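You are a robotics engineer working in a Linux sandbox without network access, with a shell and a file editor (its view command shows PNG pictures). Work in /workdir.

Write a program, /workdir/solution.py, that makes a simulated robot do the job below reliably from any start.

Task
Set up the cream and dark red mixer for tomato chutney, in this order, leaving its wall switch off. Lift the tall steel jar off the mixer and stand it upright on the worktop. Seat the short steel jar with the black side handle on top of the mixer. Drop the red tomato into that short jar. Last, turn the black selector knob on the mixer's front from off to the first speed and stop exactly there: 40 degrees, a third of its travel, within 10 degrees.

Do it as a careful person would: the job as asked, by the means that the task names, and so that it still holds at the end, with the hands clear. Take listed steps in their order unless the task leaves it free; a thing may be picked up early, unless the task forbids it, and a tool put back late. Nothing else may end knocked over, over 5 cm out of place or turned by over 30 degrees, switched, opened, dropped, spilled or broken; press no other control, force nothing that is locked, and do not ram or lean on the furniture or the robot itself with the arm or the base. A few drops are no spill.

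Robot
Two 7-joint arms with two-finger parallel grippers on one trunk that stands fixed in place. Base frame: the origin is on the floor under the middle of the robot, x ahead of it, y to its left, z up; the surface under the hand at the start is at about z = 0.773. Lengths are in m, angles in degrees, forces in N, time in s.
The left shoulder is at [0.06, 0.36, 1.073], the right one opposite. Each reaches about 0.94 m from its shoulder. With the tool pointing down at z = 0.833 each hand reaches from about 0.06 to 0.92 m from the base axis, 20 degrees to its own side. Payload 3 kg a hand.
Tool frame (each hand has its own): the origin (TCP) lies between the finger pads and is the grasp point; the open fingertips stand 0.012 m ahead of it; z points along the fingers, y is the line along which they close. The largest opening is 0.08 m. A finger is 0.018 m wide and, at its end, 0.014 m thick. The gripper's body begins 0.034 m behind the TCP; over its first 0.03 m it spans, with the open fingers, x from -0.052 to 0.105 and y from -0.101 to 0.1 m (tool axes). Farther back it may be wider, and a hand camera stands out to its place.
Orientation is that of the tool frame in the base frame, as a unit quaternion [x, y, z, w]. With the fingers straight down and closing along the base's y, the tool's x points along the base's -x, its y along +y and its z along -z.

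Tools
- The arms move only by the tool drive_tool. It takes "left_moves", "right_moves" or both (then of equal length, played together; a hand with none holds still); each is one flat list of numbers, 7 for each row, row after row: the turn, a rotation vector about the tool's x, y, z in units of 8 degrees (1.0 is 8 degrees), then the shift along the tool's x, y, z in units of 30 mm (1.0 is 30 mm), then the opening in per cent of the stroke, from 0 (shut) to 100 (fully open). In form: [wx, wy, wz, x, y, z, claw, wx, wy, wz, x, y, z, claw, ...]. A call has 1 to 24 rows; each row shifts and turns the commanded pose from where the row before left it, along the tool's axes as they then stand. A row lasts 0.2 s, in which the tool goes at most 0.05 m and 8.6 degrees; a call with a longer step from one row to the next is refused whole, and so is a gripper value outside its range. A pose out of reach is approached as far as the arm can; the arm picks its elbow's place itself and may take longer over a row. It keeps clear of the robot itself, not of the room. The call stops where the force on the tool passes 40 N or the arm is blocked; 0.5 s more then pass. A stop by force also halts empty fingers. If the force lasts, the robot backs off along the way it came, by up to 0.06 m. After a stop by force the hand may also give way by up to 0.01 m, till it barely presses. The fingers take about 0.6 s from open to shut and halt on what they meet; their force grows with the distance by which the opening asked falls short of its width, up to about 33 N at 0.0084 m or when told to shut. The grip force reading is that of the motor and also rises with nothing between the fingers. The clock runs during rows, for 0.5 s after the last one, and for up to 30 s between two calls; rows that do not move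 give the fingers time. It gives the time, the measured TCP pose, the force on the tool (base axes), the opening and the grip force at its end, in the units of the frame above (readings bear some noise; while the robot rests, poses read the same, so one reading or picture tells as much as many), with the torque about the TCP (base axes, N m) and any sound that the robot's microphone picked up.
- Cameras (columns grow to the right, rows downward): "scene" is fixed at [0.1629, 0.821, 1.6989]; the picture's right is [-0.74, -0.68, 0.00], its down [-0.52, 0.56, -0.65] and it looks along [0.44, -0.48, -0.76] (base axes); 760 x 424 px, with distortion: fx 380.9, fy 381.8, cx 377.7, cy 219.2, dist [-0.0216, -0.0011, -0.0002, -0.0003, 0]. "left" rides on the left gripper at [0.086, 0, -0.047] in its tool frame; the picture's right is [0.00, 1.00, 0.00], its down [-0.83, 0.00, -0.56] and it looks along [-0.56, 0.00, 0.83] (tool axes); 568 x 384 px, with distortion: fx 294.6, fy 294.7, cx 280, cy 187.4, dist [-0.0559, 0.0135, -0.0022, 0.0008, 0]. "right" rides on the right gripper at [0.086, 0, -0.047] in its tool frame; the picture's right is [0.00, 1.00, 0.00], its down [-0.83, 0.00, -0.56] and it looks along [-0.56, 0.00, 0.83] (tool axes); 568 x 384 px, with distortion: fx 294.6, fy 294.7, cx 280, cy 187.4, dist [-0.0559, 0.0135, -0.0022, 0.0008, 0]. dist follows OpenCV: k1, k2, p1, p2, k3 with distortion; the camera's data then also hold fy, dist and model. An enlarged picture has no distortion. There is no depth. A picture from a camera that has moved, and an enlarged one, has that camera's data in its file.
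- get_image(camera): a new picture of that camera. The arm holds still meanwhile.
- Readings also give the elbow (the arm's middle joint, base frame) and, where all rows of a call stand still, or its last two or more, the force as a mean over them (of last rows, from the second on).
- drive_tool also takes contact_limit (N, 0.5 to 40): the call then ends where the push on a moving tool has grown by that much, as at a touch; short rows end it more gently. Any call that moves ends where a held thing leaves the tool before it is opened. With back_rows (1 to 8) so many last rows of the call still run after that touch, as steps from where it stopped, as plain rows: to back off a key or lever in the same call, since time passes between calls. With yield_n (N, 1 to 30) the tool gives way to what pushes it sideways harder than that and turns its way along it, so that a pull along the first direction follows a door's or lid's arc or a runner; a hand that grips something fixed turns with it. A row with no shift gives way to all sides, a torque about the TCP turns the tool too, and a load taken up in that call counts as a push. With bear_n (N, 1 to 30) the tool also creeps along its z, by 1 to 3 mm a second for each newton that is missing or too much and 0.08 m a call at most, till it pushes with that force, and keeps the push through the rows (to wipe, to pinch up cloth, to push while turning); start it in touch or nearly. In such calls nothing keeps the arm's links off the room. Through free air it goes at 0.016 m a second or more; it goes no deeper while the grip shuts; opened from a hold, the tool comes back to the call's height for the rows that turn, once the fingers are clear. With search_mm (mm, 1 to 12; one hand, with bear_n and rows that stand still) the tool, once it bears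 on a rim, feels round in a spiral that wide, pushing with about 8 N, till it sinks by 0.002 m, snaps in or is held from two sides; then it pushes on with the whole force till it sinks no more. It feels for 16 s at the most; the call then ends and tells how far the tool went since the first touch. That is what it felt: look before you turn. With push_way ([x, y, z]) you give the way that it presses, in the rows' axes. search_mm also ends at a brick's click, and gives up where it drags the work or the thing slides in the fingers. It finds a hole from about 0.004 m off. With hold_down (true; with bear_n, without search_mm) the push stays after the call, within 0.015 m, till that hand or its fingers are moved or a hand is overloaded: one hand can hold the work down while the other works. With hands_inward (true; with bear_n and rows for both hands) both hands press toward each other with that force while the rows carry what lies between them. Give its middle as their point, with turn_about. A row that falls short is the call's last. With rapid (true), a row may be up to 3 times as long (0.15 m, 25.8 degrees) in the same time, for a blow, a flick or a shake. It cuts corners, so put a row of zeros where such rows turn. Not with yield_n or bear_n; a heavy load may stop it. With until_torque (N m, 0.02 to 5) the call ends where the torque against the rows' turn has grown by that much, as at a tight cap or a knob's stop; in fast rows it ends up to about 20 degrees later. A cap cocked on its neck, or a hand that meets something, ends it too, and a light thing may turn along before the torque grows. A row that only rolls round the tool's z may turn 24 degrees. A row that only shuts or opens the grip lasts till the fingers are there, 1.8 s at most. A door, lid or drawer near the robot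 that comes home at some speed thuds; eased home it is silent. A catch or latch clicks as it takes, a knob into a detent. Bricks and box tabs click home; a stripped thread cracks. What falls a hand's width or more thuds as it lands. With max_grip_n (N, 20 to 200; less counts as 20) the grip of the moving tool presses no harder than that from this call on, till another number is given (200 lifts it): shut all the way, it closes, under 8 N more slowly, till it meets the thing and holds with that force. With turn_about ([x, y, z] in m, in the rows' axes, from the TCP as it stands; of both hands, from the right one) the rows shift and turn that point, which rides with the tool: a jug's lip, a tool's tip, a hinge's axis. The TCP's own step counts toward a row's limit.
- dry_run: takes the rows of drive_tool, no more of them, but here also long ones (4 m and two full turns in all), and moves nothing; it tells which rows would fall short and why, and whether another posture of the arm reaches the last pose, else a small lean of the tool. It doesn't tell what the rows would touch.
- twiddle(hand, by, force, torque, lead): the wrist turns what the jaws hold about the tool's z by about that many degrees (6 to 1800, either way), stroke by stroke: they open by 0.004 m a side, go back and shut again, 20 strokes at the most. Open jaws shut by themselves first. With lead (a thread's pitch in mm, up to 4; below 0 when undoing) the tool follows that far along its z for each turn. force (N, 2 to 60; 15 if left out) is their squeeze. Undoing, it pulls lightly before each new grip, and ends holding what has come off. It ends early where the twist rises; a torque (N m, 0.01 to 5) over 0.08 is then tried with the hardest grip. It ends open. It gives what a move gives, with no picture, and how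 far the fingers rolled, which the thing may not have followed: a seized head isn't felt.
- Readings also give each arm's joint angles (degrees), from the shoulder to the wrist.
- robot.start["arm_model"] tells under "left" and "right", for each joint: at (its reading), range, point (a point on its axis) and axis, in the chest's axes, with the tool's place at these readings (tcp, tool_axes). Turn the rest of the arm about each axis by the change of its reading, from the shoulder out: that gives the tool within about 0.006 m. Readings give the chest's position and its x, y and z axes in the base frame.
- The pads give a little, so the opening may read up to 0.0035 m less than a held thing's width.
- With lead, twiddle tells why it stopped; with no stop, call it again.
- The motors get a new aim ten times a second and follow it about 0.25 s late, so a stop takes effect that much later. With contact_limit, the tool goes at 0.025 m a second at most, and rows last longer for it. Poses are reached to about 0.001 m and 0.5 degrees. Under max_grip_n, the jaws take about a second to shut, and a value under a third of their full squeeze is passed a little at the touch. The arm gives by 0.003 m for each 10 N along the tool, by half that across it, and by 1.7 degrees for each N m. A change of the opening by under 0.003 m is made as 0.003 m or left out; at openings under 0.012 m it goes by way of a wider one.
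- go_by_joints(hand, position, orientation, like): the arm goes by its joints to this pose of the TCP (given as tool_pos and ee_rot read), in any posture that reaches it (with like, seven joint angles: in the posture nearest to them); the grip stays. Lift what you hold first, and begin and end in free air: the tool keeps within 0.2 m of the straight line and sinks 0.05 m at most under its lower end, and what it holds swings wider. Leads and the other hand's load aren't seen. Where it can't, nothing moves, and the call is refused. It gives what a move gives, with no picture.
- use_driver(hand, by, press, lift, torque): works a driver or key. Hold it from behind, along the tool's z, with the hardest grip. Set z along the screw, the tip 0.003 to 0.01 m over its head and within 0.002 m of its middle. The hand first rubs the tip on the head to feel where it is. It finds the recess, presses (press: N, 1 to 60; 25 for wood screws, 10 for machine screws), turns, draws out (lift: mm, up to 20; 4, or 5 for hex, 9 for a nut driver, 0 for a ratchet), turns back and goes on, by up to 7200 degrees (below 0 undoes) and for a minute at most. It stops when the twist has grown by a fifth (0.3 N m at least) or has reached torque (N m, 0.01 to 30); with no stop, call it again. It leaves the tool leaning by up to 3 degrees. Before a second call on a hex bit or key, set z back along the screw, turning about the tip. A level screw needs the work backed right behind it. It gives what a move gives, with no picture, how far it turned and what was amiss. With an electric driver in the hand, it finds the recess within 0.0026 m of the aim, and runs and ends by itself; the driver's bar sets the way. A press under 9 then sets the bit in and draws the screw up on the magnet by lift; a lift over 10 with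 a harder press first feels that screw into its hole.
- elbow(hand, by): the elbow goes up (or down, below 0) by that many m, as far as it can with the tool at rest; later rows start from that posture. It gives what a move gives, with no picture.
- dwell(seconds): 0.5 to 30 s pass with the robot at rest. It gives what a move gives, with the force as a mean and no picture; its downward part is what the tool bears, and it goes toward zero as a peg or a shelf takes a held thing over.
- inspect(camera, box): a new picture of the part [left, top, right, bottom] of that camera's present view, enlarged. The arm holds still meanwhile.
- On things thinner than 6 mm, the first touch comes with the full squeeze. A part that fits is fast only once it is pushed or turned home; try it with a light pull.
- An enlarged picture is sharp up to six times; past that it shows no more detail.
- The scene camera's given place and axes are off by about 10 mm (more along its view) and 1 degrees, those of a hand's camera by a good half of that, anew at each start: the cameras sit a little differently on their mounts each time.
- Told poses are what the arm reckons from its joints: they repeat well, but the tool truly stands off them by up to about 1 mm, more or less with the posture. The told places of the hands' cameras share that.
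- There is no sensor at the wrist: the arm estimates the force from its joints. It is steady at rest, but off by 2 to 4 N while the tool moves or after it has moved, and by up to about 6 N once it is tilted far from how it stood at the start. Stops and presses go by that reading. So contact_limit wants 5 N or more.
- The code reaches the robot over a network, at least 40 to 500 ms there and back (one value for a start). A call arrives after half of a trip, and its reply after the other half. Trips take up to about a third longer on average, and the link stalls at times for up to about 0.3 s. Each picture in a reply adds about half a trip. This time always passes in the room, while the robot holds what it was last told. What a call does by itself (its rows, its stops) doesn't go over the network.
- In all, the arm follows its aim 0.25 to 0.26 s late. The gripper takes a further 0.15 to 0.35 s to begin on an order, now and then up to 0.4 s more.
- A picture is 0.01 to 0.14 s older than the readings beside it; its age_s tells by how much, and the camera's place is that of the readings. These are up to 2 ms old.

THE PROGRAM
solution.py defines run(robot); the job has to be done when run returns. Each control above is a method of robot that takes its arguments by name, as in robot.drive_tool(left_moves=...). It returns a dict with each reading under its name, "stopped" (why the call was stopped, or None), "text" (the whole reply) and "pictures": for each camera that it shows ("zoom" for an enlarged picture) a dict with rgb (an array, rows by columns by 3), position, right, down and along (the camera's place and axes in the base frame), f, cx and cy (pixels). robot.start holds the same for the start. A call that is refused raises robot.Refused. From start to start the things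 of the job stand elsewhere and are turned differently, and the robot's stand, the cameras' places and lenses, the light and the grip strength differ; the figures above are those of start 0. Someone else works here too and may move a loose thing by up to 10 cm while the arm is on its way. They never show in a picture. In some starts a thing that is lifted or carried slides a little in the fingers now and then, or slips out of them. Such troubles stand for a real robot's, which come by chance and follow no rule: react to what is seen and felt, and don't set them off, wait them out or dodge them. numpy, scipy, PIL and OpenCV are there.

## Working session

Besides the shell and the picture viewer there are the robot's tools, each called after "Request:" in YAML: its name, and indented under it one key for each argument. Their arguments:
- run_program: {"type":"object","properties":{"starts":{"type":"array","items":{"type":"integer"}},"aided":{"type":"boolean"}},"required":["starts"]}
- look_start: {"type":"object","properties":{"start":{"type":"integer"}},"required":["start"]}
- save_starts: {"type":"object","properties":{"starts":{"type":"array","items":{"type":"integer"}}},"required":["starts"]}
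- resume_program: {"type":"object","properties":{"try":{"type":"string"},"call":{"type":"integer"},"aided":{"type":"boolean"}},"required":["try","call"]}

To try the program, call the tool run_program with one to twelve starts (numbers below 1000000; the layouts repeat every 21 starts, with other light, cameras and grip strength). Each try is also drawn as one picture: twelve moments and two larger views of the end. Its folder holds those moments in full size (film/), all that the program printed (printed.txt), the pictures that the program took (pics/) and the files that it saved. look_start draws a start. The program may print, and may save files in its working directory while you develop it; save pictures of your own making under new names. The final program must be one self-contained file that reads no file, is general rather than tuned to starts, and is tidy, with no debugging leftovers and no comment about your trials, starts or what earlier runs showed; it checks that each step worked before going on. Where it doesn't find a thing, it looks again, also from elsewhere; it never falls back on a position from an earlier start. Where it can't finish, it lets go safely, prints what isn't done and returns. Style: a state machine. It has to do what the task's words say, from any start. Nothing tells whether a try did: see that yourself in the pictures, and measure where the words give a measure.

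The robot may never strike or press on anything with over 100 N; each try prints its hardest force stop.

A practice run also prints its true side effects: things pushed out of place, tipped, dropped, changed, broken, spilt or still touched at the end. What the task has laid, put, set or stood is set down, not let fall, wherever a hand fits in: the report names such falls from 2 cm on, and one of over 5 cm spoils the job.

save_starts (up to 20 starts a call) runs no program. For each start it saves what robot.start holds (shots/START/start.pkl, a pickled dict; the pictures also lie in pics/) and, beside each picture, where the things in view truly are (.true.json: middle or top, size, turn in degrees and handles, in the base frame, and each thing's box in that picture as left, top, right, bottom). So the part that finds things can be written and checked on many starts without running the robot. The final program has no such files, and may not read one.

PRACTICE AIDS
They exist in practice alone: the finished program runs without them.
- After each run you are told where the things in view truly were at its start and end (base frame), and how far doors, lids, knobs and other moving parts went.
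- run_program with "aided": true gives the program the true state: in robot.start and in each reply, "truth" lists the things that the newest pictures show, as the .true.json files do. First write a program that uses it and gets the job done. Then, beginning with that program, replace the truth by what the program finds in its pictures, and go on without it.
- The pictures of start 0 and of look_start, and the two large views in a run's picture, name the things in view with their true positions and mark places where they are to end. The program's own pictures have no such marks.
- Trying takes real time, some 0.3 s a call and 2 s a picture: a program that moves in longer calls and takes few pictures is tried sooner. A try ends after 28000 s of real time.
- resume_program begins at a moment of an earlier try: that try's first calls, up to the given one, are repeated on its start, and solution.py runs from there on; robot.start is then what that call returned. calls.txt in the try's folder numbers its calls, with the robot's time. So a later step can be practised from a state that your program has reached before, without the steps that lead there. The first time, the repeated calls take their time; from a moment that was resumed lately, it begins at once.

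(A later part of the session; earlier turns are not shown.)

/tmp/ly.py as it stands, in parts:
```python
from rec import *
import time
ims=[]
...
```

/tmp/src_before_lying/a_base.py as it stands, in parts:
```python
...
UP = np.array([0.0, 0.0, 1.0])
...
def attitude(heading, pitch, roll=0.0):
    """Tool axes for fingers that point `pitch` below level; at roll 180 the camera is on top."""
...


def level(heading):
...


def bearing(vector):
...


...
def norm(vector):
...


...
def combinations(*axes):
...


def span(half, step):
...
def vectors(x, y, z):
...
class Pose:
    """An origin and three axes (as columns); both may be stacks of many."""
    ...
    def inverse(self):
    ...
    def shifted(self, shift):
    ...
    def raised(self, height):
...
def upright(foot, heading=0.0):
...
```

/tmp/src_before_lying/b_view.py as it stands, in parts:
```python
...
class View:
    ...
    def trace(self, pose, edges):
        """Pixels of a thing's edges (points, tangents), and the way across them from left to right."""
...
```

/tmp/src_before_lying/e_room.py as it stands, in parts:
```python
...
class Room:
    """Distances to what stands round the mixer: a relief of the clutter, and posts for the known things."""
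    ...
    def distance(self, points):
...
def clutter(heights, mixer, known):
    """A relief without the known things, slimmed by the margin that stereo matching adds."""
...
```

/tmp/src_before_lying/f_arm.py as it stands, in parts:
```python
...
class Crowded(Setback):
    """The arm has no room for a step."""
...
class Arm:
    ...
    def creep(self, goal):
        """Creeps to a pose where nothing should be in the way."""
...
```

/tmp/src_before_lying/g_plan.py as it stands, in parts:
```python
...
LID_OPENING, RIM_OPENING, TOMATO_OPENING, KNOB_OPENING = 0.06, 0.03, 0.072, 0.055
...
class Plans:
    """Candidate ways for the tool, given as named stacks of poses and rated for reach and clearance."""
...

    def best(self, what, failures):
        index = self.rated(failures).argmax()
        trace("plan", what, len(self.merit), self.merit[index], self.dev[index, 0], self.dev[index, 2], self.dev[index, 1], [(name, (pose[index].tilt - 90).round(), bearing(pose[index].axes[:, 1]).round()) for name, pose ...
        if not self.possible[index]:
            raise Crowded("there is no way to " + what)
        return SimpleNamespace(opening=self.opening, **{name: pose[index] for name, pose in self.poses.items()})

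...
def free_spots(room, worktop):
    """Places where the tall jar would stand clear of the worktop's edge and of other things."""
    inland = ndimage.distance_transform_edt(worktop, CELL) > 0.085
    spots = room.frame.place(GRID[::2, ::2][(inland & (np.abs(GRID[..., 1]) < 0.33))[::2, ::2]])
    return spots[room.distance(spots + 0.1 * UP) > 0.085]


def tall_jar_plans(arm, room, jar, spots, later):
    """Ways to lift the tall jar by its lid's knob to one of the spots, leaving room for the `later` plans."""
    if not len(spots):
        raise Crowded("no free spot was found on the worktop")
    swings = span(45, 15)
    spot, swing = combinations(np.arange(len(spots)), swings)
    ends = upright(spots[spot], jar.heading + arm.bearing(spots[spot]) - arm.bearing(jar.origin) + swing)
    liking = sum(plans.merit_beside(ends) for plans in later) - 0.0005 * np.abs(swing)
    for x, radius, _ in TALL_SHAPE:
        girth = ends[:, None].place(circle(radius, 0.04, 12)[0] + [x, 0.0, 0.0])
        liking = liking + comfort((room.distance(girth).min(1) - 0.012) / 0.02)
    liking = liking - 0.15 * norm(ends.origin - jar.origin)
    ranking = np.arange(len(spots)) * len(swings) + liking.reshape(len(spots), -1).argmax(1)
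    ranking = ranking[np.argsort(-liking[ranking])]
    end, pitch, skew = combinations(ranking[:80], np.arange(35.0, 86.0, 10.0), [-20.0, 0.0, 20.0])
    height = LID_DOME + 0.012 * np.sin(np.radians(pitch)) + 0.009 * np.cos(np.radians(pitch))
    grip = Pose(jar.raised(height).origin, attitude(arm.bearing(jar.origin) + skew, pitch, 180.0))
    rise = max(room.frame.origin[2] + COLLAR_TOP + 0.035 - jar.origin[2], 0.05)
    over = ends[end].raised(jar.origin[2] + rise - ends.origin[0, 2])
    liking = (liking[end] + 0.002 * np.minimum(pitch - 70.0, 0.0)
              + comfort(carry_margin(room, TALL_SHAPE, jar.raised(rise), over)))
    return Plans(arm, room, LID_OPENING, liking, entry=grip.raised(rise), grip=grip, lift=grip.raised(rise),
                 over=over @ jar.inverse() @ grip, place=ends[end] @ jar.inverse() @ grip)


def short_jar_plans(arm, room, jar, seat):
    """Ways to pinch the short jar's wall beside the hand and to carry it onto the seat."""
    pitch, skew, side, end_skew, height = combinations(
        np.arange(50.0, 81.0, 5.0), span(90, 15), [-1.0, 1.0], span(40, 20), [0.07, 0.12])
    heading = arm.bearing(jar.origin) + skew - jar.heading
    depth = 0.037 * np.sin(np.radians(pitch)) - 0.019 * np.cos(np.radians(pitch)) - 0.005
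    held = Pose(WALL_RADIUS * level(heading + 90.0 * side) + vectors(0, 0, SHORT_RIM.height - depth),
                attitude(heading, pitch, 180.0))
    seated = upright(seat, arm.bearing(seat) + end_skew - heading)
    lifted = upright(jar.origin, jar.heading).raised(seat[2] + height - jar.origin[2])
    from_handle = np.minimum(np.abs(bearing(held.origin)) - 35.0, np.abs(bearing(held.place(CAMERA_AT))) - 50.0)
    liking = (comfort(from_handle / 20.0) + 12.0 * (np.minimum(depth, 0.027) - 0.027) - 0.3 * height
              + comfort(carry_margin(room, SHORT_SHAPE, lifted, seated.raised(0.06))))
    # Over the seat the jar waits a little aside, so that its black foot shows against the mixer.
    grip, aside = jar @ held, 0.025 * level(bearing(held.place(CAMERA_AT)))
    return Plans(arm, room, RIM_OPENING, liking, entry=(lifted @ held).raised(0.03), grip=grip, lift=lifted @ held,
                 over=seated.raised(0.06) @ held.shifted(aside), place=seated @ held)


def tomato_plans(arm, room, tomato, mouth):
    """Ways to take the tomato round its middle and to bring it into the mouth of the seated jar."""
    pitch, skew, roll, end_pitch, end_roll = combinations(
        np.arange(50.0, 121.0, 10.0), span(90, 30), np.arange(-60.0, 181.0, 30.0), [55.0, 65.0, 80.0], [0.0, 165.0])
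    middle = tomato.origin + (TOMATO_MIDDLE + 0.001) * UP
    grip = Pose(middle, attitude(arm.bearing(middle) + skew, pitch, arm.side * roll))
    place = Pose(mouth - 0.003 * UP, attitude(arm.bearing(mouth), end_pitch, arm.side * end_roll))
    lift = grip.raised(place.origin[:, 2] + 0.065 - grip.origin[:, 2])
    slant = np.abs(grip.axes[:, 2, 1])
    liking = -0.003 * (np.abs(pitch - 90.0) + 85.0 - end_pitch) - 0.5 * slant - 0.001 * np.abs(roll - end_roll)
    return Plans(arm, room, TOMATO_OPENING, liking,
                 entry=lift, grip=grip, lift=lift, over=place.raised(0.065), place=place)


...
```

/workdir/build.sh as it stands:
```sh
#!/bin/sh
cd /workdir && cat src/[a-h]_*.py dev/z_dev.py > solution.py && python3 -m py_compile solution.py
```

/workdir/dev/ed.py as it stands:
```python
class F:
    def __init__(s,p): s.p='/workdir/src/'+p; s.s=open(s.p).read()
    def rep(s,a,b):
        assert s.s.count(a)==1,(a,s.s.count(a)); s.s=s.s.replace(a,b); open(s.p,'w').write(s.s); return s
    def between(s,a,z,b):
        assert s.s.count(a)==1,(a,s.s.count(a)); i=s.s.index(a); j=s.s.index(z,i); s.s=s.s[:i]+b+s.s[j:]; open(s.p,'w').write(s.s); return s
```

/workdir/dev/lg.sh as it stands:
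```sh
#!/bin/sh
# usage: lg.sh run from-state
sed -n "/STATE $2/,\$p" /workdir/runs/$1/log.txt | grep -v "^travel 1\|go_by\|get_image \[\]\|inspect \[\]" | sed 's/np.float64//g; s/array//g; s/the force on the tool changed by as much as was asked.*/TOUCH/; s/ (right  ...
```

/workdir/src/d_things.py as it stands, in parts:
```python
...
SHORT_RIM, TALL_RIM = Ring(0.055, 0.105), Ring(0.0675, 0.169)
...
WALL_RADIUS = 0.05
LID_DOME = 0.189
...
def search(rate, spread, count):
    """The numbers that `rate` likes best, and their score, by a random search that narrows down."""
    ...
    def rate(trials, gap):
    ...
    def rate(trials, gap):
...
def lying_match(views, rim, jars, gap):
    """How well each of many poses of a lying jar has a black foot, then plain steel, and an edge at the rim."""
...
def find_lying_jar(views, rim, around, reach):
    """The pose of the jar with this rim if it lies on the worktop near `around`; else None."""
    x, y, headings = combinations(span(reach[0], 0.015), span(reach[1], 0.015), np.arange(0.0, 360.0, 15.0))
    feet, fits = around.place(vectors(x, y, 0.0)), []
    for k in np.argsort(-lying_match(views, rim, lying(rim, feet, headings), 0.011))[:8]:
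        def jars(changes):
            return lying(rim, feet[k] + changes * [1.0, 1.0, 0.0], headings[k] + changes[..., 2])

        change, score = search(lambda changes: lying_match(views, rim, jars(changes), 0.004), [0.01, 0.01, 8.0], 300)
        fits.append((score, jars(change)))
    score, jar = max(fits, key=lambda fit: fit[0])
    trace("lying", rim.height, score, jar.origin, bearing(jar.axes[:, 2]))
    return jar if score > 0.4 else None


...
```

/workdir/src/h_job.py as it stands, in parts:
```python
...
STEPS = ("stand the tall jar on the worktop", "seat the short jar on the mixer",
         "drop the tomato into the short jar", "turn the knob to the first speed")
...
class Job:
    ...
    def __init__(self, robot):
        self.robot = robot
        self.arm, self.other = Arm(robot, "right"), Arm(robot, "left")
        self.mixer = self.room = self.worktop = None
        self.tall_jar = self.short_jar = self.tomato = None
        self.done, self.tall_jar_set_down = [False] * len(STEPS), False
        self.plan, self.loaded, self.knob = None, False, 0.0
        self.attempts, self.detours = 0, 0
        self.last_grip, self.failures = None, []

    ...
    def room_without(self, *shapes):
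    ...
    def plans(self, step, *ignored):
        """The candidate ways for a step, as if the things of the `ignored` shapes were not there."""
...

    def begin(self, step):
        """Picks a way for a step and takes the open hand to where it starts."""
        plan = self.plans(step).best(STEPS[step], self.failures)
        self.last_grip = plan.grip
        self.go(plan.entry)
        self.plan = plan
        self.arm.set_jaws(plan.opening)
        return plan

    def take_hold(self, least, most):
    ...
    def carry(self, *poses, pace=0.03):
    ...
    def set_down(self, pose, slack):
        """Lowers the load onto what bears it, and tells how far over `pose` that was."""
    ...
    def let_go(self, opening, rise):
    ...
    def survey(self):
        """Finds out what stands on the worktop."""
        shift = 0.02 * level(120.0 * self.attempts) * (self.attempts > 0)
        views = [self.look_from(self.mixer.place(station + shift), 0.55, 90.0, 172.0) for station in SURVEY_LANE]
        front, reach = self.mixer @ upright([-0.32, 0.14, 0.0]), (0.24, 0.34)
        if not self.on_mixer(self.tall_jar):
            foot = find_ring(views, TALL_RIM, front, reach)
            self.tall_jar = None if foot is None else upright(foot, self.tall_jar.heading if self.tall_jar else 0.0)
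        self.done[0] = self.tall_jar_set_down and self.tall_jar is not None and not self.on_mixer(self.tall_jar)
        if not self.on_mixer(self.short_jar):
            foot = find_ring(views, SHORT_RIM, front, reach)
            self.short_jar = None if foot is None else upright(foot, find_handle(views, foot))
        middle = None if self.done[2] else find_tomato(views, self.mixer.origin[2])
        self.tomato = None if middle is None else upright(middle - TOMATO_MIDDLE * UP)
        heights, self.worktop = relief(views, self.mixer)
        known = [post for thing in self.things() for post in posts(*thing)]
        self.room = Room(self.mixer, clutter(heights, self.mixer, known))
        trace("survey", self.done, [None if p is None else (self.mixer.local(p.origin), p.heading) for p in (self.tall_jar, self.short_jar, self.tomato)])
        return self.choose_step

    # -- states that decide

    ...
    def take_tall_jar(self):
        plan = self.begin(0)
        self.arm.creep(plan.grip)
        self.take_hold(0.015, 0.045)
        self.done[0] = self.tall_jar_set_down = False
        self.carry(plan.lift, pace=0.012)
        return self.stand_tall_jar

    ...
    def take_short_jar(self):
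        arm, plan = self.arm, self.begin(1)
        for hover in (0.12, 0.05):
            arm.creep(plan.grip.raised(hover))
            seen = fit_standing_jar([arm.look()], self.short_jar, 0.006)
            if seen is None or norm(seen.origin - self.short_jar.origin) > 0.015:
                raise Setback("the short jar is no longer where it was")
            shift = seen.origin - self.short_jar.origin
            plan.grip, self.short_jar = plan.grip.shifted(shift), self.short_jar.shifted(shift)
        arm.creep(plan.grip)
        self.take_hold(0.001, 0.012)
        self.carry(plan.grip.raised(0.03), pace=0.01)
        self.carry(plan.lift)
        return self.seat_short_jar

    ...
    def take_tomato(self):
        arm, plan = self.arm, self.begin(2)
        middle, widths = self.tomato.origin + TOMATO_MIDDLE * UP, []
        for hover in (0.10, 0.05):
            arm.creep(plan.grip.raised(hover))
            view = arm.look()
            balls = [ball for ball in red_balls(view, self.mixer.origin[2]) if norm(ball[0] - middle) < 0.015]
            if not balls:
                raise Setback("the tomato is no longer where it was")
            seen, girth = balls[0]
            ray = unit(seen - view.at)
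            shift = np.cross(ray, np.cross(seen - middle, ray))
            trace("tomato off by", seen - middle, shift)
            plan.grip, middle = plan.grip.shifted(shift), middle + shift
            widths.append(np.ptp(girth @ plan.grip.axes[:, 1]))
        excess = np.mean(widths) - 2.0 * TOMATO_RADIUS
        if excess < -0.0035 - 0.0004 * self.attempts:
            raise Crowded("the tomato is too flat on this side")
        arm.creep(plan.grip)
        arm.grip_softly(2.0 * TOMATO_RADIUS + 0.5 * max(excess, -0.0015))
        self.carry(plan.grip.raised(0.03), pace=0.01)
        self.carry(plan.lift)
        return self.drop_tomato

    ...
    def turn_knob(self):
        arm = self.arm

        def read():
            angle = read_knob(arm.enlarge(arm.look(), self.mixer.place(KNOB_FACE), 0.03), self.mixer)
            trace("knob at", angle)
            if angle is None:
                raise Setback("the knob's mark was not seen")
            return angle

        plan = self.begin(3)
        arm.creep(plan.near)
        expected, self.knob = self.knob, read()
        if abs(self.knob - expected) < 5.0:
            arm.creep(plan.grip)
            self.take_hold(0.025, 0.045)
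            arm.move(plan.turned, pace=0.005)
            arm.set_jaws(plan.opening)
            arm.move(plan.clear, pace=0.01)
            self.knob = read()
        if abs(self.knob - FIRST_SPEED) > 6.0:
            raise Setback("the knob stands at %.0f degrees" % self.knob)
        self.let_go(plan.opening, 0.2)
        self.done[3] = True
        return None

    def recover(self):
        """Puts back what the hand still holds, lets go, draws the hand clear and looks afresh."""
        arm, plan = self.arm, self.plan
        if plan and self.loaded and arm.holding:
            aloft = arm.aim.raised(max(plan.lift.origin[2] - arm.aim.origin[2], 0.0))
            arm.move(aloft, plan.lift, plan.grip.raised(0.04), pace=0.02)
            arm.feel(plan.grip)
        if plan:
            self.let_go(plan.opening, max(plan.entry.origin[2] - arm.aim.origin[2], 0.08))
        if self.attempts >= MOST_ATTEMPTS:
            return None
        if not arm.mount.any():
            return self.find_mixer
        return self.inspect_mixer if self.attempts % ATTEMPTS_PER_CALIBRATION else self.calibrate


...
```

```bash
cd /workdir/dev && cat > /tmp/e.py <<'E'
from ed import F
F('d_things.py').rep('''        change, score = search(lambda changes: lying_match(views, rim, jars(changes), 0.004), [0.01, 0.01, 8.0], 300)
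''','''        def rate(changes, gap):
            return lying_match(views, rim, jars(changes), 0.003 * gap)

        change, score = search(rate, [0.01, 0.01, 8.0], 300)
''')
E
PYTHONPATH=.:$PYTHONPATH python /tmp/e.py && PYTHONPATH=.:$PYTHONPATH python /tmp/ly.py
```

```text
058_start223 ('lying', 0.169, np.float32(0.56014866), array([ 0.448 , -0.5519,  0.835 ]), np.float64(174.54268071812012)) 10.6
   lid [ 0.2576 -0.5337  0.8526]
071_start448 ('lying', 0.169, np.float32(0.6112056), array([ 0.8209, -0.2032,  0.825 ]), np.float64(160.7443942275651)) 10.6
   lid [ 0.6404 -0.1401  0.8426]
063_start428 ('lying', 0.105, np.float32(0.70632297), array([0.3814, 0.1137, 0.823 ]), np.float64(34.23574075452275)) 10.5
   lid [0.54   0.2217 0.8285]
045_start10 ('lying', 0.169, np.float32(0.23611982), array([ 0.4227, -0.4049,  0.82  ]), np.float64(175.73272409484713)) 10.8
051_start97 ('lying', 0.169, np.float32(0.17791082), array([ 0.4614, -0.5856,  0.835 ]), np.float64(171.12561691247456)) 11.0
070_start457 ('lying', 0.169, np.float32(0.35304496), array([ 0.5098, -0.6666,  0.819 ]), np.float64(179.01278667805477)) 11.0
045_start10 ('lying', 0.105, np.float32(0.27735975), array([ 0.3967, -0.1167,  0.82  ]), np.float64(-121.37948957340983)) 10.9
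070_start457 ('lying', 0.105, np.float32(0.41247094), array([ 0.3635, -0.4228,  0.819 ]), np.float64(178.56450337185325)) 10.9
   lid [ 0.1717 -0.418   0.8245]
```

View /tmp/ly.png

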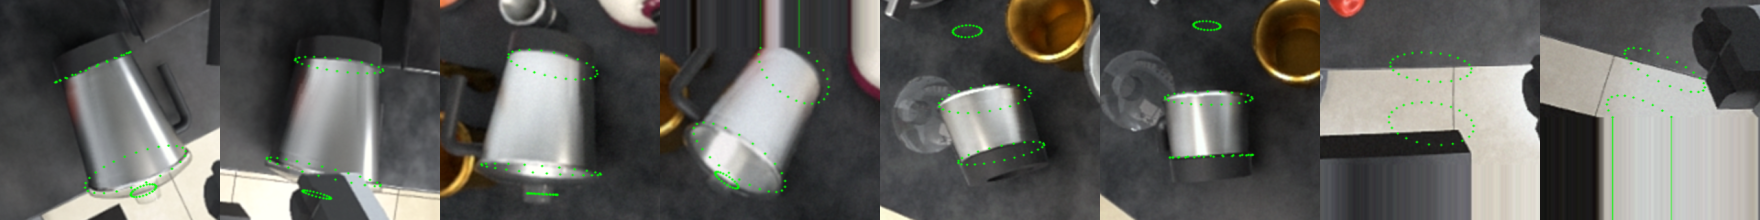

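```bash
cd /workdir && ls runs/071_start448 runs/058_start223 runs/063_start428; cat runs/071_start448/printed.txt | head -20; cat runs/071_start448/calls.txt | cut -c1-150 | sed -n 20,48p; cat dev/z_dev.py
```

```text
runs/058_start223:
calls.txt
film
film.png
log.txt
pics
printed.txt
rec.pkl
solution.py

runs/063_start428:
calls.txt
film
film.png
pics
printed.txt
solution.py

runs/071_start448:
calls.txt
film
film.png
pics
printed.txt
solution.py
Setback in stand_tall_jar: a move was stopped
Setback in choose_step: nothing was found to stand the tall jar on the worktop
Setback in choose_step: nothing was found to stand the tall jar on the worktop
Setback in choose_step: nothing was found to stand the tall jar on the worktop
Setback in choose_step: nothing was found to stand the tall jar on the worktop
Setback in choose_step: nothing was found to stand the tall jar on the worktop
Setback in choose_step: nothing was found to stand the tall jar on the worktop
Setback in choose_step: nothing was found to stand the tall jar on the worktop
Setback in choose_step: nothing was found to stand the tall jar on the worktop
Setback in choose_step: nothing was found to stand the tall jar on the worktop
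Setback in choose_step: nothing was found to stand the tall jar on the worktop
Setback in choose_step: nothing was found to stand the tall jar on the worktop
Setback in choose_step: nothing was found to stand the tall jar on the worktop
Setback in choose_step: nothing was found to stand the tall jar on the worktop
Not done: stand the tall jar on the worktop
Not done: seat the short jar on the mixer
Not done: drop the tomato into the short jar
Not done: turn the knob to the first speed
20 20.0 s get_image
21 21.3 s go_by_joints
22 21.4 s get_image
23 22.8 s go_by_joints
24 22.9 s get_image
25 24.0 s go_by_joints
26 24.1 s get_image
27 26.3 s go_by_joints
28 26.4 s get_image
29 60.0 s go_by_joints
30 61.4 s drive_tool
31 65.8 s drive_tool
32 67.6 s drive_tool
33 69.8 s drive_tool
34 71.8 s drive_tool
35 73.4 s drive_tool
36 75.4 s drive_tool
37 76.6 s drive_tool
38 77.8 s drive_tool
39 78.9 s go_by_joints
40 79.0 s get_image
41 80.8 s go_by_joints
42 80.8 s get_image
43 84.9 s go_by_joints
44 84.9 s get_image
45 87.0 s go_by_joints
46 87.2 s get_image
47 89.2 s go_by_joints
48 89.3 s get_image


# ---- development recorder
import pickle as _pickle, time as _time
np.set_printoptions(precision=4, suppress=True, linewidth=200)
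_log = open("log.txt", "w", buffering=1)
_rec = []
_state = [None]
def trace(*a):
    if a[0] == "STATE": _state[0] = a[1]
    print(*[round(float(x), 4) if isinstance(x, (float, np.floating)) else x for x in a], file=_log)
class _Spy:
    def __init__(s, robot): s._r = robot; s.job = None
    def __getattr__(s, name):
        f = getattr(s._r, name)
        if name in ("start", "Refused"): return f
        def call(**kw):
            try: r = f(**kw)
            except s._r.Refused as e:
                trace("  REFUSED", name, e); raise
            h = kw.get("hand") or kw.get("camera") or ("left" if "left_moves" in kw else "right")
            if name in ("get_image", "inspect"):
                a = s.job.arm
                p = {k: v for k, v in r["pictures"]["zoom" if name == "inspect" else h].items() if k != "rgb"}
                _rec.append(dict(state=_state[0], kind=name, hand=h, cam=p, mount=a.mount.copy(), truth=r.get("truth"),
                                 tool=(np.array(a.pose.origin), np.array(a.pose.axes)), width=a.width,
                                 things=[None if t is None else (np.array(t.origin), np.array(t.axes)) for _, t in s.job.things()],
                                 plan=None if s.job.plan is None else {k: (np.array(v.origin), np.array(v.axes)) for k, v in vars(s.job.plan).items() if isinstance(v, Pose)}))
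                trace("  pic", len(_rec) - 1, name, [(t["name"], t.get("centre"), t.get("yaw"), t.get("tilt"), t.get("now"), t.get("foot_top_z")) for t in r.get("truth") or [] if _state[0] not in ("survey", "calibrate") and t["name"] in _WHAT.get(_state[0].split("_")[1], ())])
            else:
                extra = [l for l in r["text"].split("\n") if not l.startswith(("left_", "right_", "time", "chest")) and "joints allow" not in l]
                trace("  " + name[:5], h[0], "t", r["time"], r[h + "_tool_pos"], "F", r[h + "_force"], "w", r[h + "_width"], "g", r[h + "_grip_force"], "q", [round(x) for x in r[h + "_joint angles"]], extra or "")
            return r
        return call
_WHAT = dict(tall=["tall mixer jar"], short=["small mixer jar"], tomato=["ripe tomato"], knob=["mixer speed knob"], mixer=["tall mixer jar", "small mixer jar", "ripe tomato"])
_glide = Arm.glide
def _g(self, goal, pace, **o):
    out = _glide(self, goal, pace, **o)
    e = 1000 * (self.pose.origin - self.aim.origin); w = np.degrees(rotation_vector(self.aim.axes.T @ self.pose.axes))
    if norm(e) > 1.5 or norm(w) > 0.8: trace("    off", e.round(1), w.round(1))
    return out
Arm.glide = _g
def run(robot):
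    spy = _Spy(robot); spy.job = Job(spy)
    try: spy.job.run()
    finally: _pickle.dump(_rec, open("rec.pkl", "wb"))
MOST_ATTEMPTS = 6
```

```bash
cd /workdir/dev && cat > /tmp/e.py <<'E'
from ed import F
F('d_things.py').rep("return jar if score > 0.4 else None","return jar if score > 0.48 else None").rep("0.011))[:8]:","0.011))[:5]:")
F('g_plan.py').rep('''def tall_jar_plans(''','''def lid_grip(heading, pitch):
    """The tool at the knob of the tall jar's lid, in the jar's axes."""
    height = LID_DOME + 0.012 * np.sin(np.radians(pitch)) + 0.009 * np.cos(np.radians(pitch))
    return Pose(vectors(0.0, 0.0, height), attitude(heading, pitch, 180.0))


def wall_grip(heading, pitch, roll, side):
    """The tool astride the short jar's wall, as deep as the rim allows, in the jar's axes."""
    depth = 0.037 * np.sin(np.radians(pitch)) - 0.019 * np.cos(np.radians(pitch)) - 0.005
    place = WALL_RADIUS * level(heading + 90.0 * side) + vectors(0.0, 0.0, SHORT_RIM.height - depth)
    return Pose(place, attitude(heading, pitch, roll))


def tall_jar_plans(''').rep('''    height = LID_DOME + 0.012 * np.sin(np.radians(pitch)) + 0.009 * np.cos(np.radians(pitch))
    grip = Pose(jar.raised(height).origin, attitude(arm.bearing(jar.origin) + skew, pitch, 180.0))
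''','''    held = lid_grip(arm.bearing(jar.origin) + skew - jar.heading, pitch)
''').rep('''    return Plans(arm, room, LID_OPENING, liking, entry=grip.raised(rise), grip=grip, lift=grip.raised(rise),
                 over=over @ jar.inverse() @ grip, place=ends[end] @ jar.inverse() @ grip)
''','''    lift = jar.raised(rise) @ held
    return Plans(arm, room, LID_OPENING, liking,
                 entry=lift, grip=jar @ held, lift=lift, over=over @ held, place=ends[end] @ held)
''').rep('''    depth = 0.037 * np.sin(np.radians(pitch)) - 0.019 * np.cos(np.radians(pitch)) - 0.005
    held = Pose(WALL_RADIUS * level(heading + 90.0 * side) + vectors(0, 0, SHORT_RIM.height - depth),
                attitude(heading, pitch, 180.0))
''','''    held = wall_grip(heading, pitch, 180.0, side)
    depth = SHORT_RIM.height - held.origin[:, 2]
''').rep('''def tomato_plans(''','''def righting_plans(arm, room, jar, tall, spots):
    """Ways to tip a lying jar upright and to stand it on one of the nearest spots."""
    nearest = np.argsort(norm(spots - jar.place(0.06 * UP)))[:40]
    spot, pitch, side, swing = combinations(nearest, np.arange(35.0, 66.0, 10.0), [-1.0, 1.0], span(120, 30))
    held = lid_grip(180.0 + 10.0 * side, pitch) if tall else wall_grip(180.0, pitch + 10.0, 0.0, side)
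    grip, ends = jar @ held, upright(spots[spot], bearing(-jar.axes[:, 2]) + swing)
    near = grip.shifted(-0.05 * grip.axes[..., 2])
    liking = -0.002 * np.abs(swing) - 4.0 * norm(ends.origin - jar.place(0.06 * UP))
    return Plans(arm, room, LID_OPENING if tall else RIM_OPENING, liking,
                 entry=near.raised(0.15), near=near, grip=grip, lift=ends.raised(0.06) @ held, place=ends @ held)


def tomato_plans(''').rep('''    return spots[room.distance(spots + 0.1 * UP) > 0.085]
''','''    spots = spots[room.distance(spots + 0.1 * UP) > 0.085]
    if not len(spots):
        raise Crowded("no free spot was found on the worktop")
    return spots
''').rep('''    if not len(spots):
        raise Crowded("no free spot was found on the worktop")
    swings =''','''    swings =''')
F('h_job.py').rep("self.tall_jar = self.short_jar = self.tomato = None","self.tall_jar = self.short_jar = self.fallen_jar = self.tomato = None").rep('''    def begin(self, step):
        """Picks a way for a step and takes the open hand to where it starts."""
        plan = self.plans(step).best(STEPS[step], self.failures)
''','''    def begin(self, plans):
        """Picks one of the ways and takes the open hand to where it starts."""
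        plan = plans.best(self.failures)
''').rep("self.begin(0)","self.begin(self.plans(0))").rep("self.begin(1)","self.begin(self.plans(1))").rep("self.begin(2)","self.begin(self.plans(2))").rep("self.begin(3)","self.begin(self.plans(3))").rep('''        self.room = Room(self.mixer, clutter(heights, self.mixer, known))
''','''        missing = TALL_RIM if self.tall_jar is None else SHORT_RIM if self.short_jar is None else None
        self.fallen_jar = missing and find_lying_jar(views, missing, front, np.add(reach, 0.04))
        if self.fallen_jar:
            known += [(self.fallen_jar.place([missing.radius, 0.0, along]), missing.radius)
                      for along in np.linspace(0.03, missing.height - 0.02, 3)]
        self.room = Room(self.mixer, clutter(heights, self.mixer, known))
''').rep('''        return self.choose_step

    # -- states that decide''','''        return self.right_fallen_jar if self.fallen_jar else self.choose_step

    # -- states that decide''').rep('''    def recover(self):
''','''    def right_fallen_jar(self):
        arm, room = self.arm, self.room_without()
        spots = free_spots(room, self.worktop)
        plan = self.begin(righting_plans(arm, room, self.fallen_jar, self.tall_jar is None, spots))
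        arm.creep(plan.near)
        arm.creep(plan.grip)
        self.take_hold(0.001, 0.045)
        plan.grip = plan.place
        self.carry(plan.lift, pace=0.012)
        height = self.set_down(plan.place, 0.012)
        trace("righted", height)
        self.let_go(plan.opening, 0.15)
        return self.inspect_mixer

    def recover(self):
''')
F('g_plan.py').rep("def best(self, what, failures):","def best(self, failures):").rep('trace("plan", what,','trace("plan",').rep('raise Crowded("there is no way to " + what)','raise Crowded("there is no room for a grip")')
E
PYTHONPATH=.:$PYTHONPATH python /tmp/e.py; cat data.py | head -30; grep -n "STATE\|SETBACK\|survey" ../runs/058_start223/log.txt | cut -c1-200 | head -20
```

```text
import sys,glob,json,os,pickle; sys.path.insert(0,'/workdir/dev')
from kin import layout
from mont import mont
for _f in sorted(glob.glob('/workdir/src/[a-z]_*.py')): exec(compile(open(_f).read(),_f,'exec'))
np.set_printoptions(precision=4,suppress=True,linewidth=200)
def pic(f):
    d=json.load(open(f[:-4]+'.json')); d['rgb']=cv2.imread(f)[...,::-1].copy(); return d
def pics(run): return sorted(glob.glob(run+'/pics/*.png'))
def startof(run): return int(run.rstrip('/').split('start')[-1])
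SURVEYS=sorted(glob.glob('/workdir/runs/00[78]_*'))
def draw(view,sets,k=2):
    im=cv2.resize(np.clip(view.rgb,0,255).astype(np.uint8)[...,::-1],None,fx=k,fy=k,interpolation=cv2.INTER_CUBIC)
    for px,c in sets:
        for p in np.reshape(px,(-1,2)): cv2.circle(im,tuple(int(x) for x in np.round(((p+.5)*k-.5)*16)),20,c,-1,cv2.LINE_AA,4)
    return im
def tool_of(v,hand):
    T=v.told_axes.T@np.array([[0,1,0],[-1,0,0],[0,0,1.]])@turn([0,1,0],CAMERA_TILT)
    return Pose(v.told_at-T@({'left':[0.0859,-0.0005,-0.0475],'right':[0.0866,-0.0002,-0.0473]}[hand]),T)
1:STATE find_mixer
4:STATE park_other_arm
7:STATE calibrate
21:STATE inspect_mixer
30:STATE survey
50:survey [False, False, False, False] [(array([0.0009, 0.0002, 0.16  ]), np.float64(-1.1530295729194977)), (array([-0.2759,  0.2014,  0.    ]), np.float64(174.0)), (array([-0.3702,  0.066 ,  0.    ])
51:STATE choose_step
61:STATE take_tall_jar
73:STATE stand_tall_jar
75:SETBACK a move was stopped
76:STATE recover
80:STATE inspect_mixer
91:STATE survey
111:survey [False, False, False, False] [(array([-0.0504, -0.0057,  0.182 ]), np.float64(-1.1530295729194977)), (array([-0.2757,  0.2015,  0.    ]), np.float64(174.0)), (array([-0.37  ,  0.0662,  0.  
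112:STATE choose_step
118:STATE take_tall_jar
130:STATE stand_tall_jar
132:SETBACK a move was stopped
133:STATE recover
137:STATE inspect_mixer
```

```bash
cd /workdir/dev && cat > /tmp/e.py <<'E'
from ed import F
F('h_job.py').rep('''        arm, room = self.arm, self.room_without()
        spots = free_spots(room, self.worktop)
        plan = self.begin(righting_plans(arm, room, self.fallen_jar, self.tall_jar is None, spots))
''','''        arm, room, tall = self.arm, self.room_without(), self.tall_jar is None
        plan = self.begin(righting_plans(arm, room, self.fallen_jar, tall, free_spots(room, self.worktop)))
''').rep('''        trace("righted", height)
''','''        trace("righted", height)
        self.tall_jar_set_down |= tall
''')
E
PYTHONPATH=.:$PYTHONPATH python /tmp/e.py; cd .. && ./build.sh; cat runs/063_start428/printed.txt | head -3; awk '{print $1,$2,$4}' runs/063_start428/calls.txt | sed -n 56,90p | tr '\n' ';'; echo;  awk '{print $1,$2,$4}' runs/058_start223/calls.txt | sed -n 54,75p | tr '\n' ';'; sed -n 130,138p runs/058_start223/log.txt | cut -c1-120
```

```text
Setback in take_tall_jar: a move was stopped
Setback in take_short_jar: the short jar is no longer where it was
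Setback in take_short_jar: a move was stopped
56 129.1 drive_tool;57 130.8 drive_tool;58 133.1 drive_tool;59 136.9 drive_tool;60 141.3 drive_tool;61 145.8 drive_tool;62 150.2 drive_tool;63 153.8 drive_tool;64 154.8 drive_tool;65 156.2 drive_tool;66 157.0 drive_tool;67 158.6 drive_tool;68 160.7 drive_tool;69 162.7 drive_tool;70 164.1 drive_tool;71 165.4 go_by_joints;72 165.5 get_image;73 167.1 go_by_joints;74 167.3 get_image;75 171.5 go_by_joints;76 171.6 get_image;77 173.0 go_by_joints;78 173.1 get_image;79 174.6 go_by_joints;80 174.7 get_image;81 176.6 go_by_joints;82 176.7 get_image;83 178.2 go_by_joints;84 178.3 get_image;85 179.8 go_by_joints;86 180.0 get_image;87 187.6 go_by_joints;88 189.2 drive_tool;89 194.0 drive_tool;90 198.8 drive_tool;
54 105.2 get_image;55 138.6 go_by_joints;56 140.2 drive_tool;57 144.5 drive_tool;58 147.0 drive_tool;59 149.2 drive_tool;60 151.5 drive_tool;61 153.3 drive_tool;62 155.6 drive_tool;63 157.0 drive_tool;64 158.7 drive_tool;65 160.9 go_by_joints;66 161.3 get_image;67 163.3 go_by_joints;68 163.6 get_image;69 167.6 go_by_joints;70 167.9 get_image;71 170.1 go_by_joints;72 170.4 get_image;73 172.9 go_by_joints;74 173.2 get_image;75 174.9 go_by_joints;STATE stand_tall_jar
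  drive r t 151.5 [0.6688, -0.4058, 1.2195] F [-1.2, -0.7, -0.3] w 0.0 g 23.6 q [-2, 6, -2, 90, -2, 79, -157] ['heard: t
SETBACK a move was stopped
STATE recover
  drive r t 153.3 [0.6688, -0.4055, 1.22] F [-0.8, 0.0, -0.2] w 0.0597 g 0.1 q [-2, 6, -2, 90, -2, 79, -157] 
  drive r t 155.6 [0.6685, -0.4054, 1.2496] F [-0.3, 1.3, -1.0] w 0.0597 g 0.0 q [-2, 7, -2, 85, -2, 84, -157] 
  drive r t 157.0 [0.6682, -0.4053, 1.3] F [0.6, 0.6, -1.0] w 0.0597 g 0.1 q [-2, 10, -2, 74, -2, 92, -158] 
STATE inspect_mixer
  drive r t 158.7 [0.6684, -0.4053, 1.2996] F [0.2, 0.2, -0.9] w 0.08 g 0.0 q [-2, 10, -2, 74, -2, 92, -158] 
```

Request:
resume_program:
  try: "071_start448"
  call: 38

```text
start 448: the program ran to its end; ended at 497 s after 224 calls; force stops 0; side effects: ripe tomato on the floor; picture: runs/080_start448/film.png
truly, at the start (base frame, m): tall mixer jar middle [0.928, -0.369, 1.018], turned -5.0 degrees; main worktop top [0.772, 0.447, 0.773], turned -5.0 degrees; small mixer jar middle [0.52, -0.357, 0.825], turned -159.0 degrees; mixer jar seat top [0.903, -0.367, 0.933], turned -5.0 degrees; ripe tomato middle [0.478, -0.119, 0.791], turned -144.0 degrees; mixer speed knob middle [0.792, -0.357, 0.841], turned to 0.0 degrees (shut 0.0, open 120.0); pressure cooker lid middle [0.618, -0.69, 1.068], turned 145.0 degrees
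truly, at the end (base frame, m): tall mixer jar middle [0.796, -0.172, 0.858], turned -68.0 degrees; main worktop top [0.772, 0.447, 0.773], turned -5.0 degrees; small mixer jar middle [0.898, -0.39, 0.985], turned -101.0 degrees; mixer speed knob middle [0.792, -0.357, 0.841], turned to 0.0 degrees (shut 0.0, open 120.0); tall mixer jar lid middle [0.787, -0.15, 0.964], turned -68.0 degrees
truly, parts that move: mixer speed knob turns from 0 (shut) to 120 (open) degrees: 0 at the start, 0 to 0 on the way, 0 at the end; mixer wall switch turns from -11 (shut) to 11 (open) degrees: -11 at the start, -11 to -11 on the way, -11 at the end; coconut scraper crank turns from 0 (shut) to 360 (open) degrees: -0.4 at the start, -0.4 to -0.4 on the way, -0.4 at the end; mixer coupler turns from 0 (shut) to 360 (open) degrees: -0 at the start, -0 to -0 on the way, -0 at the end; puri press lid turns from 0 (shut) to 110 (open) degrees: 110 at the start, 110 to 110 on the way, 110 at the end; top ladle drawer slides from 0 (shut) to 430 (open) mm: 67.2 at the start, 67.2 to 67.2 on the way, 67.2 at the end
Setback in find_mixer: the mixer was not seen
Setback in take_short_jar: the short jar is no longer where it was
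Setback in take_tomato: a move was stopped
Setback in take_tomato: a move was stopped
Setback in choose_step: nothing was found to drop the tomato into the short jar
Setback in choose_step: nothing was found to drop the tomato into the short jar
Not done: drop the tomato into the short jar
Not done: turn the knob to the first speed
```

View /workdir/runs/080_start448/film.png

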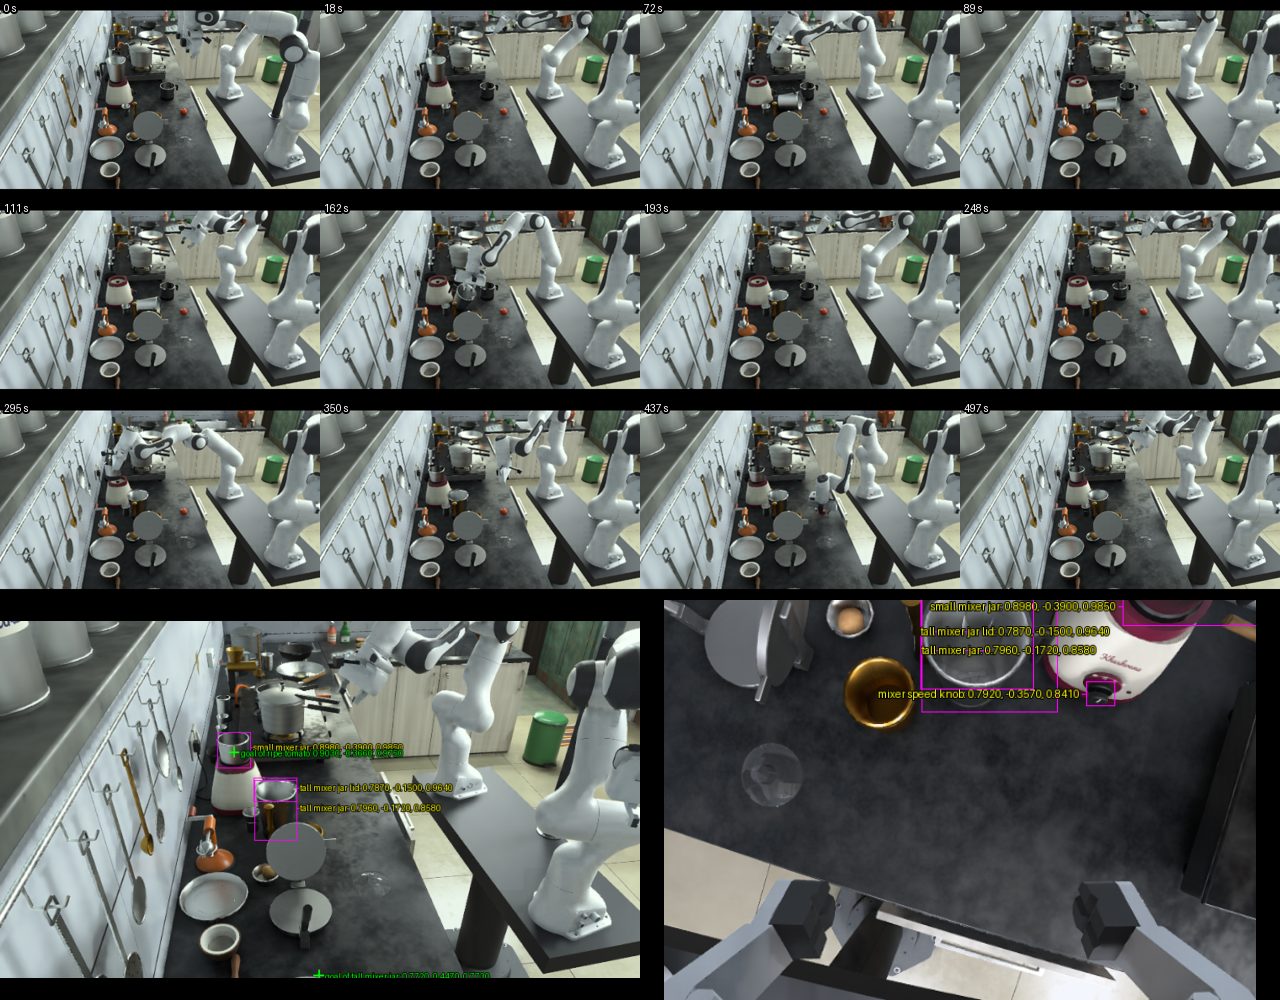

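```bash
cd /workdir && grep -n "STATE\|SETBACK\|^plan \|lying\|righted\|^mixer\|squeeze" runs/080_start448/log.txt | cut -c1-150 | grep -v "choose_step\|inspect_mixer\|STATE survey" | head -50; dev/lg.sh 080_start448 right_fallen_jar 20 190
```

```text
1:STATE find_mixer
4:SETBACK the mixer was not seen
5:STATE recover
6:STATE find_mixer
11:STATE park_other_arm
14:STATE calibrate
27:mixer [ 0.9026 -0.3671  0.7734] -4.7748 3 2 [-0.0043 -0.0052  0.0106  0.0001  0.0069 -0.0024]
62:lying 0.169 0.6475 [ 0.8139 -0.2021  0.8254] 161.4761
64:STATE right_fallen_jar
66:plan 2880 -0.8596 15.3529 0.7052 4.2392 [('grip', np.float64(59.0), np.float64(72.0)), ('place', np.float64(35.0), np.float64(-39.0))]
82:righted 0.0074
125:STATE take_short_jar
127:plan 1820 -0.2425 27.2304 3.3854 6.4824 [('grip', np.float64(60.0), np.float64(-149.0)), ('place', np.float64(60.0), np.float64(-90.0))]
138:SETBACK the short jar is no longer where it was
139:STATE recover
181:STATE take_short_jar
183:plan 1820 -0.246 27.1158 2.3376 6.4824 [('grip', np.float64(60.0), np.float64(-150.0)), ('place', np.float64(60.0), np.float64(-90.0))]
198:STATE seat_short_jar
258:STATE take_tomato
260:plan 3024 -0.3479 26.8249 1.7456 0.6932 [('grip', np.float64(80.0), np.float64(60.0)), ('place', np.float64(65.0), np.float64(90.0))]
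275:squeeze 0.0453 0.0476 10.4
277:SETBACK a move was stopped
278:STATE recover
320:STATE take_tomato
322:plan 3024 -0.3465 27.21 1.7092 0.6932 [('grip', np.float64(80.0), np.float64(149.0)), ('place', np.float64(65.0), np.float64(90.0))]
337:squeeze 0.0458 0.0482 12.2
340:SETBACK a move was stopped
341:STATE recover
382:SETBACK nothing was found to drop the tomato into the short jar
383:STATE recover
384:STATE calibrate
397:mixer [ 0.9025 -0.3668  0.7731] -4.9671 3 2 [-0.0039 -0.0073  0.0091 -0.0005  0.0066 -0.0026]
433:SETBACK nothing was found to drop the tomato into the short jar
434:STATE recover
STATE right_fallen_jar
plans
plan 2880 -0.8596 15.3529 0.7052 4.2392 [('grip', (59.0), (72.0)), ('place', (35.0), (-39.0))]
  drive r t 134.5 [0.6006, -0.1229, 1.037] F [1.7, -0.5, -0.9] w 0.0596 g 0.1 q [23, 4, 6, 123, -41, 46, 72] 
  drive r t 138.5 [0.6004, -0.123, 0.9867] F [1.2, 0.6, -1.0] w 0.0596 g 0.0 q [29, 9, -1, 125, -45, 40, 77] 
  drive r t 142.4 [0.6003, -0.1227, 0.9366] F [0.6, 1.7, -0.5] w 0.0596 g 0.1 q [29, 14, -2, 125, -50, 36, 83] 
  drive r t 146.4 [0.6007, -0.1225, 0.8863] F [0.4, 1.4, -1.8] w 0.0596 g 0.0 q [30, 20, -3, 124, -55, 32, 89] 
  drive r t 150.6 [0.622, -0.1373, 0.8431] F [-0.7, 1.1, -1.2] w 0.0599 g 0.5 q [29, 27, -6, 121, -59, 28, 92] 
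  drive r t 153.1 [0.6224, -0.1374, 0.8433] F [0.6, 1.0, -2.0] w 0.0333 g 28.7 q [29, 27, -6, 120, -59, 28, 92] 
  drive r t 157.6 [0.6681, -0.1491, 0.908] F [1.0, 1.4, -2.0] w 0.0336 g 29.4 q [8, 24, 11, 118, -13, 25, 80] 
  drive r t 162.2 [0.7137, -0.1617, 0.9715] F [-0.9, -0.7, -5.6] w 0.0336 g 28.4 q [-10, 24, 27, 112, 27, 26, 78] 
  drive r t 166.8 [0.7588, -0.1743, 1.0356] F [-1.8, -0.5, -8.8] w 0.0333 g 28.4 q [-24, 26, 42, 107, 64, 19, 81] 
  drive r t 170.8 [0.7592, -0.1736, 0.9841] F [-0.5, -0.4, -5.1] w 0.033 g 28.1 q [-24, 33, 43, 107, 69, 15, 72] ["stopped in row 17: TOUCH
  drive r t 171.6 [0.7591, -0.1734, 0.9867] F [-1.3, 1.6, -8.2] w 0.033 g 28.6 q [-24, 32, 43, 107, 68, 16, 72] 
  drive r t 173.0 [0.7592, -0.1736, 0.9838] F [-0.8, -0.8, -4.8] w 0.033 g 28.4 q [-24, 33, 43, 107, 69, 15, 72] ["stopped in row 4: TOUCH
  drive r t 173.9 [0.7591, -0.1744, 0.9841] F [-0.5, -0.2, -7.5] w 0.033 g 28.1 q [-24, 33, 43, 107, 69, 15, 72] 
righted 0.0074
  drive r t 175.2 [0.7592, -0.1742, 0.9853] F [-1.3, -0.2, -0.6] w 0.0602 g 0.0 q [-24, 33, 43, 107, 68, 16, 72] 
  drive r t 177.0 [0.7587, -0.1742, 1.0141] F [-1.6, 0.4, -3.0] w 0.0602 g 0.1 q [-23, 29, 42, 107, 66, 18, 77] 
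  drive r t 179.0 [0.7587, -0.1734, 1.1352] F [-1.8, -0.7, -2.0] w 0.0602 g 0.1 q [-21, 17, 37, 105, 56, 28, 96] 
```

```bash
cd /workdir && sed -n '273,281p;335,343p' runs/080_start448/log.txt | sed 's/ q \[[^]]*\]//' | cut -c1-330
```

```text
  drive r t 368.9 [0.4767, -0.1178, 0.7937] F [0.0, 0.1, 1.0] w 0.061 g 0.1 
  drive r t 371.2 [0.4768, -0.1177, 0.7938] F [-0.1, 0.3, 1.2] w 0.0476 g 10.4 
squeeze 0.0453 0.0476 10.4
  drive r t 373.0 [0.4764, -0.1182, 0.8238] F [-0.6, -1.0, -2.0] w 0.0454 g 0.1 ['stopped in row 5 (right hand): the held thing left the tool; the commanded pose is now the measured one']
SETBACK a move was stopped
STATE recover
  drive r t 374.4 [0.4764, -0.1182, 0.8237] F [-0.7, -1.0, -2.0] w 0.0725 g 0.1 
  drive r t 376.4 [0.4765, -0.1186, 0.8536] F [-0.1, 1.4, -1.3] w 0.0725 g 0.0 
  drive r t 379.8 [0.4767, -0.1186, 1.0996] F [0.5, 0.0, -1.7] w 0.0725 g 0.0 
  drive r t 438.3 [0.4865, -0.1268, 0.7922] F [1.1, -0.1, -0.2] w 0.0619 g 0.0 
  drive r t 440.2 [0.4864, -0.1268, 0.7921] F [1.1, -0.1, -0.1] w 0.0482 g 12.2 
squeeze 0.0458 0.0482 12.2
  drive r t 441.7 [0.4868, -0.127, 0.8226] F [1.0, -0.3, -2.1] w 0.0482 g 12.1 
  drive r t 443.7 [0.4864, -0.1263, 0.956] F [0.3, 0.3, -2.4] w 0.0456 g 0.1 ['heard: thud', 'stopped in row 8 (right hand): the held thing left the tool; the commanded pose is now the measured one']
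SETBACK a move was stopped
STATE recover
  drive r t 445.3 [0.4862, -0.1263, 0.9559] F [0.2, 0.5, -2.2] w 0.0717 g 0.0 ['heard: thud']
  drive r t 447.3 [0.4858, -0.1261, 0.9864] F [0.7, -0.5, -1.6] w 0.0717 g 0.1 
```

Request:
resume_program:
  try: "058_start223"
  call: 64

```text
start 223: the program ran to its end; ended at 348 s after 105 calls; force stops 0; side effects: wet jar tipped; wet jar was dropped, not set down; picture: runs/081_start223/film.png
truly, at the start (base frame, m): tall mixer jar middle [0.833, -0.376, 1.029], turned -1.0 degrees; main worktop top [0.628, 0.429, 0.783], turned -1.0 degrees; small mixer jar middle [0.512, -0.166, 0.836], turned 175.0 degrees; mixer jar seat top [0.808, -0.375, 0.943], turned -1.0 degrees; ripe tomato middle [0.439, -0.302, 0.801], turned 110.0 degrees; mixer speed knob middle [0.697, -0.373, 0.851], turned to 0.0 degrees (shut 0.0, open 120.0); tall mixer jar lid middle [0.808, -0.375, 1.135], turned -1.0 degrees; puri press lid middle [0.637, 0.102, 0.907], turned to 110.0 degrees (shut 0.0, open 110.0); kadhi ladle middle [0.942, 0.061, 1.258], turned -91.0 degrees; pressure cooker lid middle [0.543, -0.715, 1.079], turned 149.0 degrees
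truly, at the end (base frame, m): tall mixer jar middle [0.355, -0.566, 0.831], turned -99.0 degrees; main worktop top [0.628, 0.429, 0.783], turned -1.0 degrees; small mixer jar middle [0.512, -0.166, 0.836], turned 175.0 degrees; mixer jar seat top [0.808, -0.375, 0.943], turned -1.0 degrees; ripe tomato middle [0.439, -0.302, 0.801], turned 110.0 degrees; mixer speed knob middle [0.697, -0.373, 0.851], turned to -0.0 degrees (shut 0.0, open 120.0)
truly, parts that move: mixer speed knob turns from 0 (shut) to 120 (open) degrees: 0 at the start, 0 to 0 on the way, -0 at the end; puri press lid turns from 0 (shut) to 110 (open) degrees: 110 at the start, 110 to 110 on the way, 110 at the end; mixer wall switch turns from -11 (shut) to 11 (open) degrees: -11 at the start, -11 to -11 on the way, -11 at the end; coconut scraper crank turns from 0 (shut) to 360 (open) degrees: -0.4 at the start, -0.4 to -0.4 on the way, -0.4 at the end; mixer coupler turns from 0 (shut) to 360 (open) degrees: 0 at the start, 0 to 0 on the way, 0 at the end; puri press lever turns from 0 (shut) to 120 (open) degrees: 120 at the start, 120 to 120 on the way, 120 at the end
Setback in find_mixer: the mixer was not seen
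Setback in right_fallen_jar: there is no room for a grip
Setback in right_fallen_jar: there is no room for a grip
Setback in right_fallen_jar: there is no room for a grip
Setback in right_fallen_jar: there is no room for a grip
Setback in right_fallen_jar: there is no room for a grip
Not done: stand the tall jar on the worktop
Not done: seat the short jar on the mixer
Not done: drop the tomato into the short jar
Not done: turn the knob to the first speed
```

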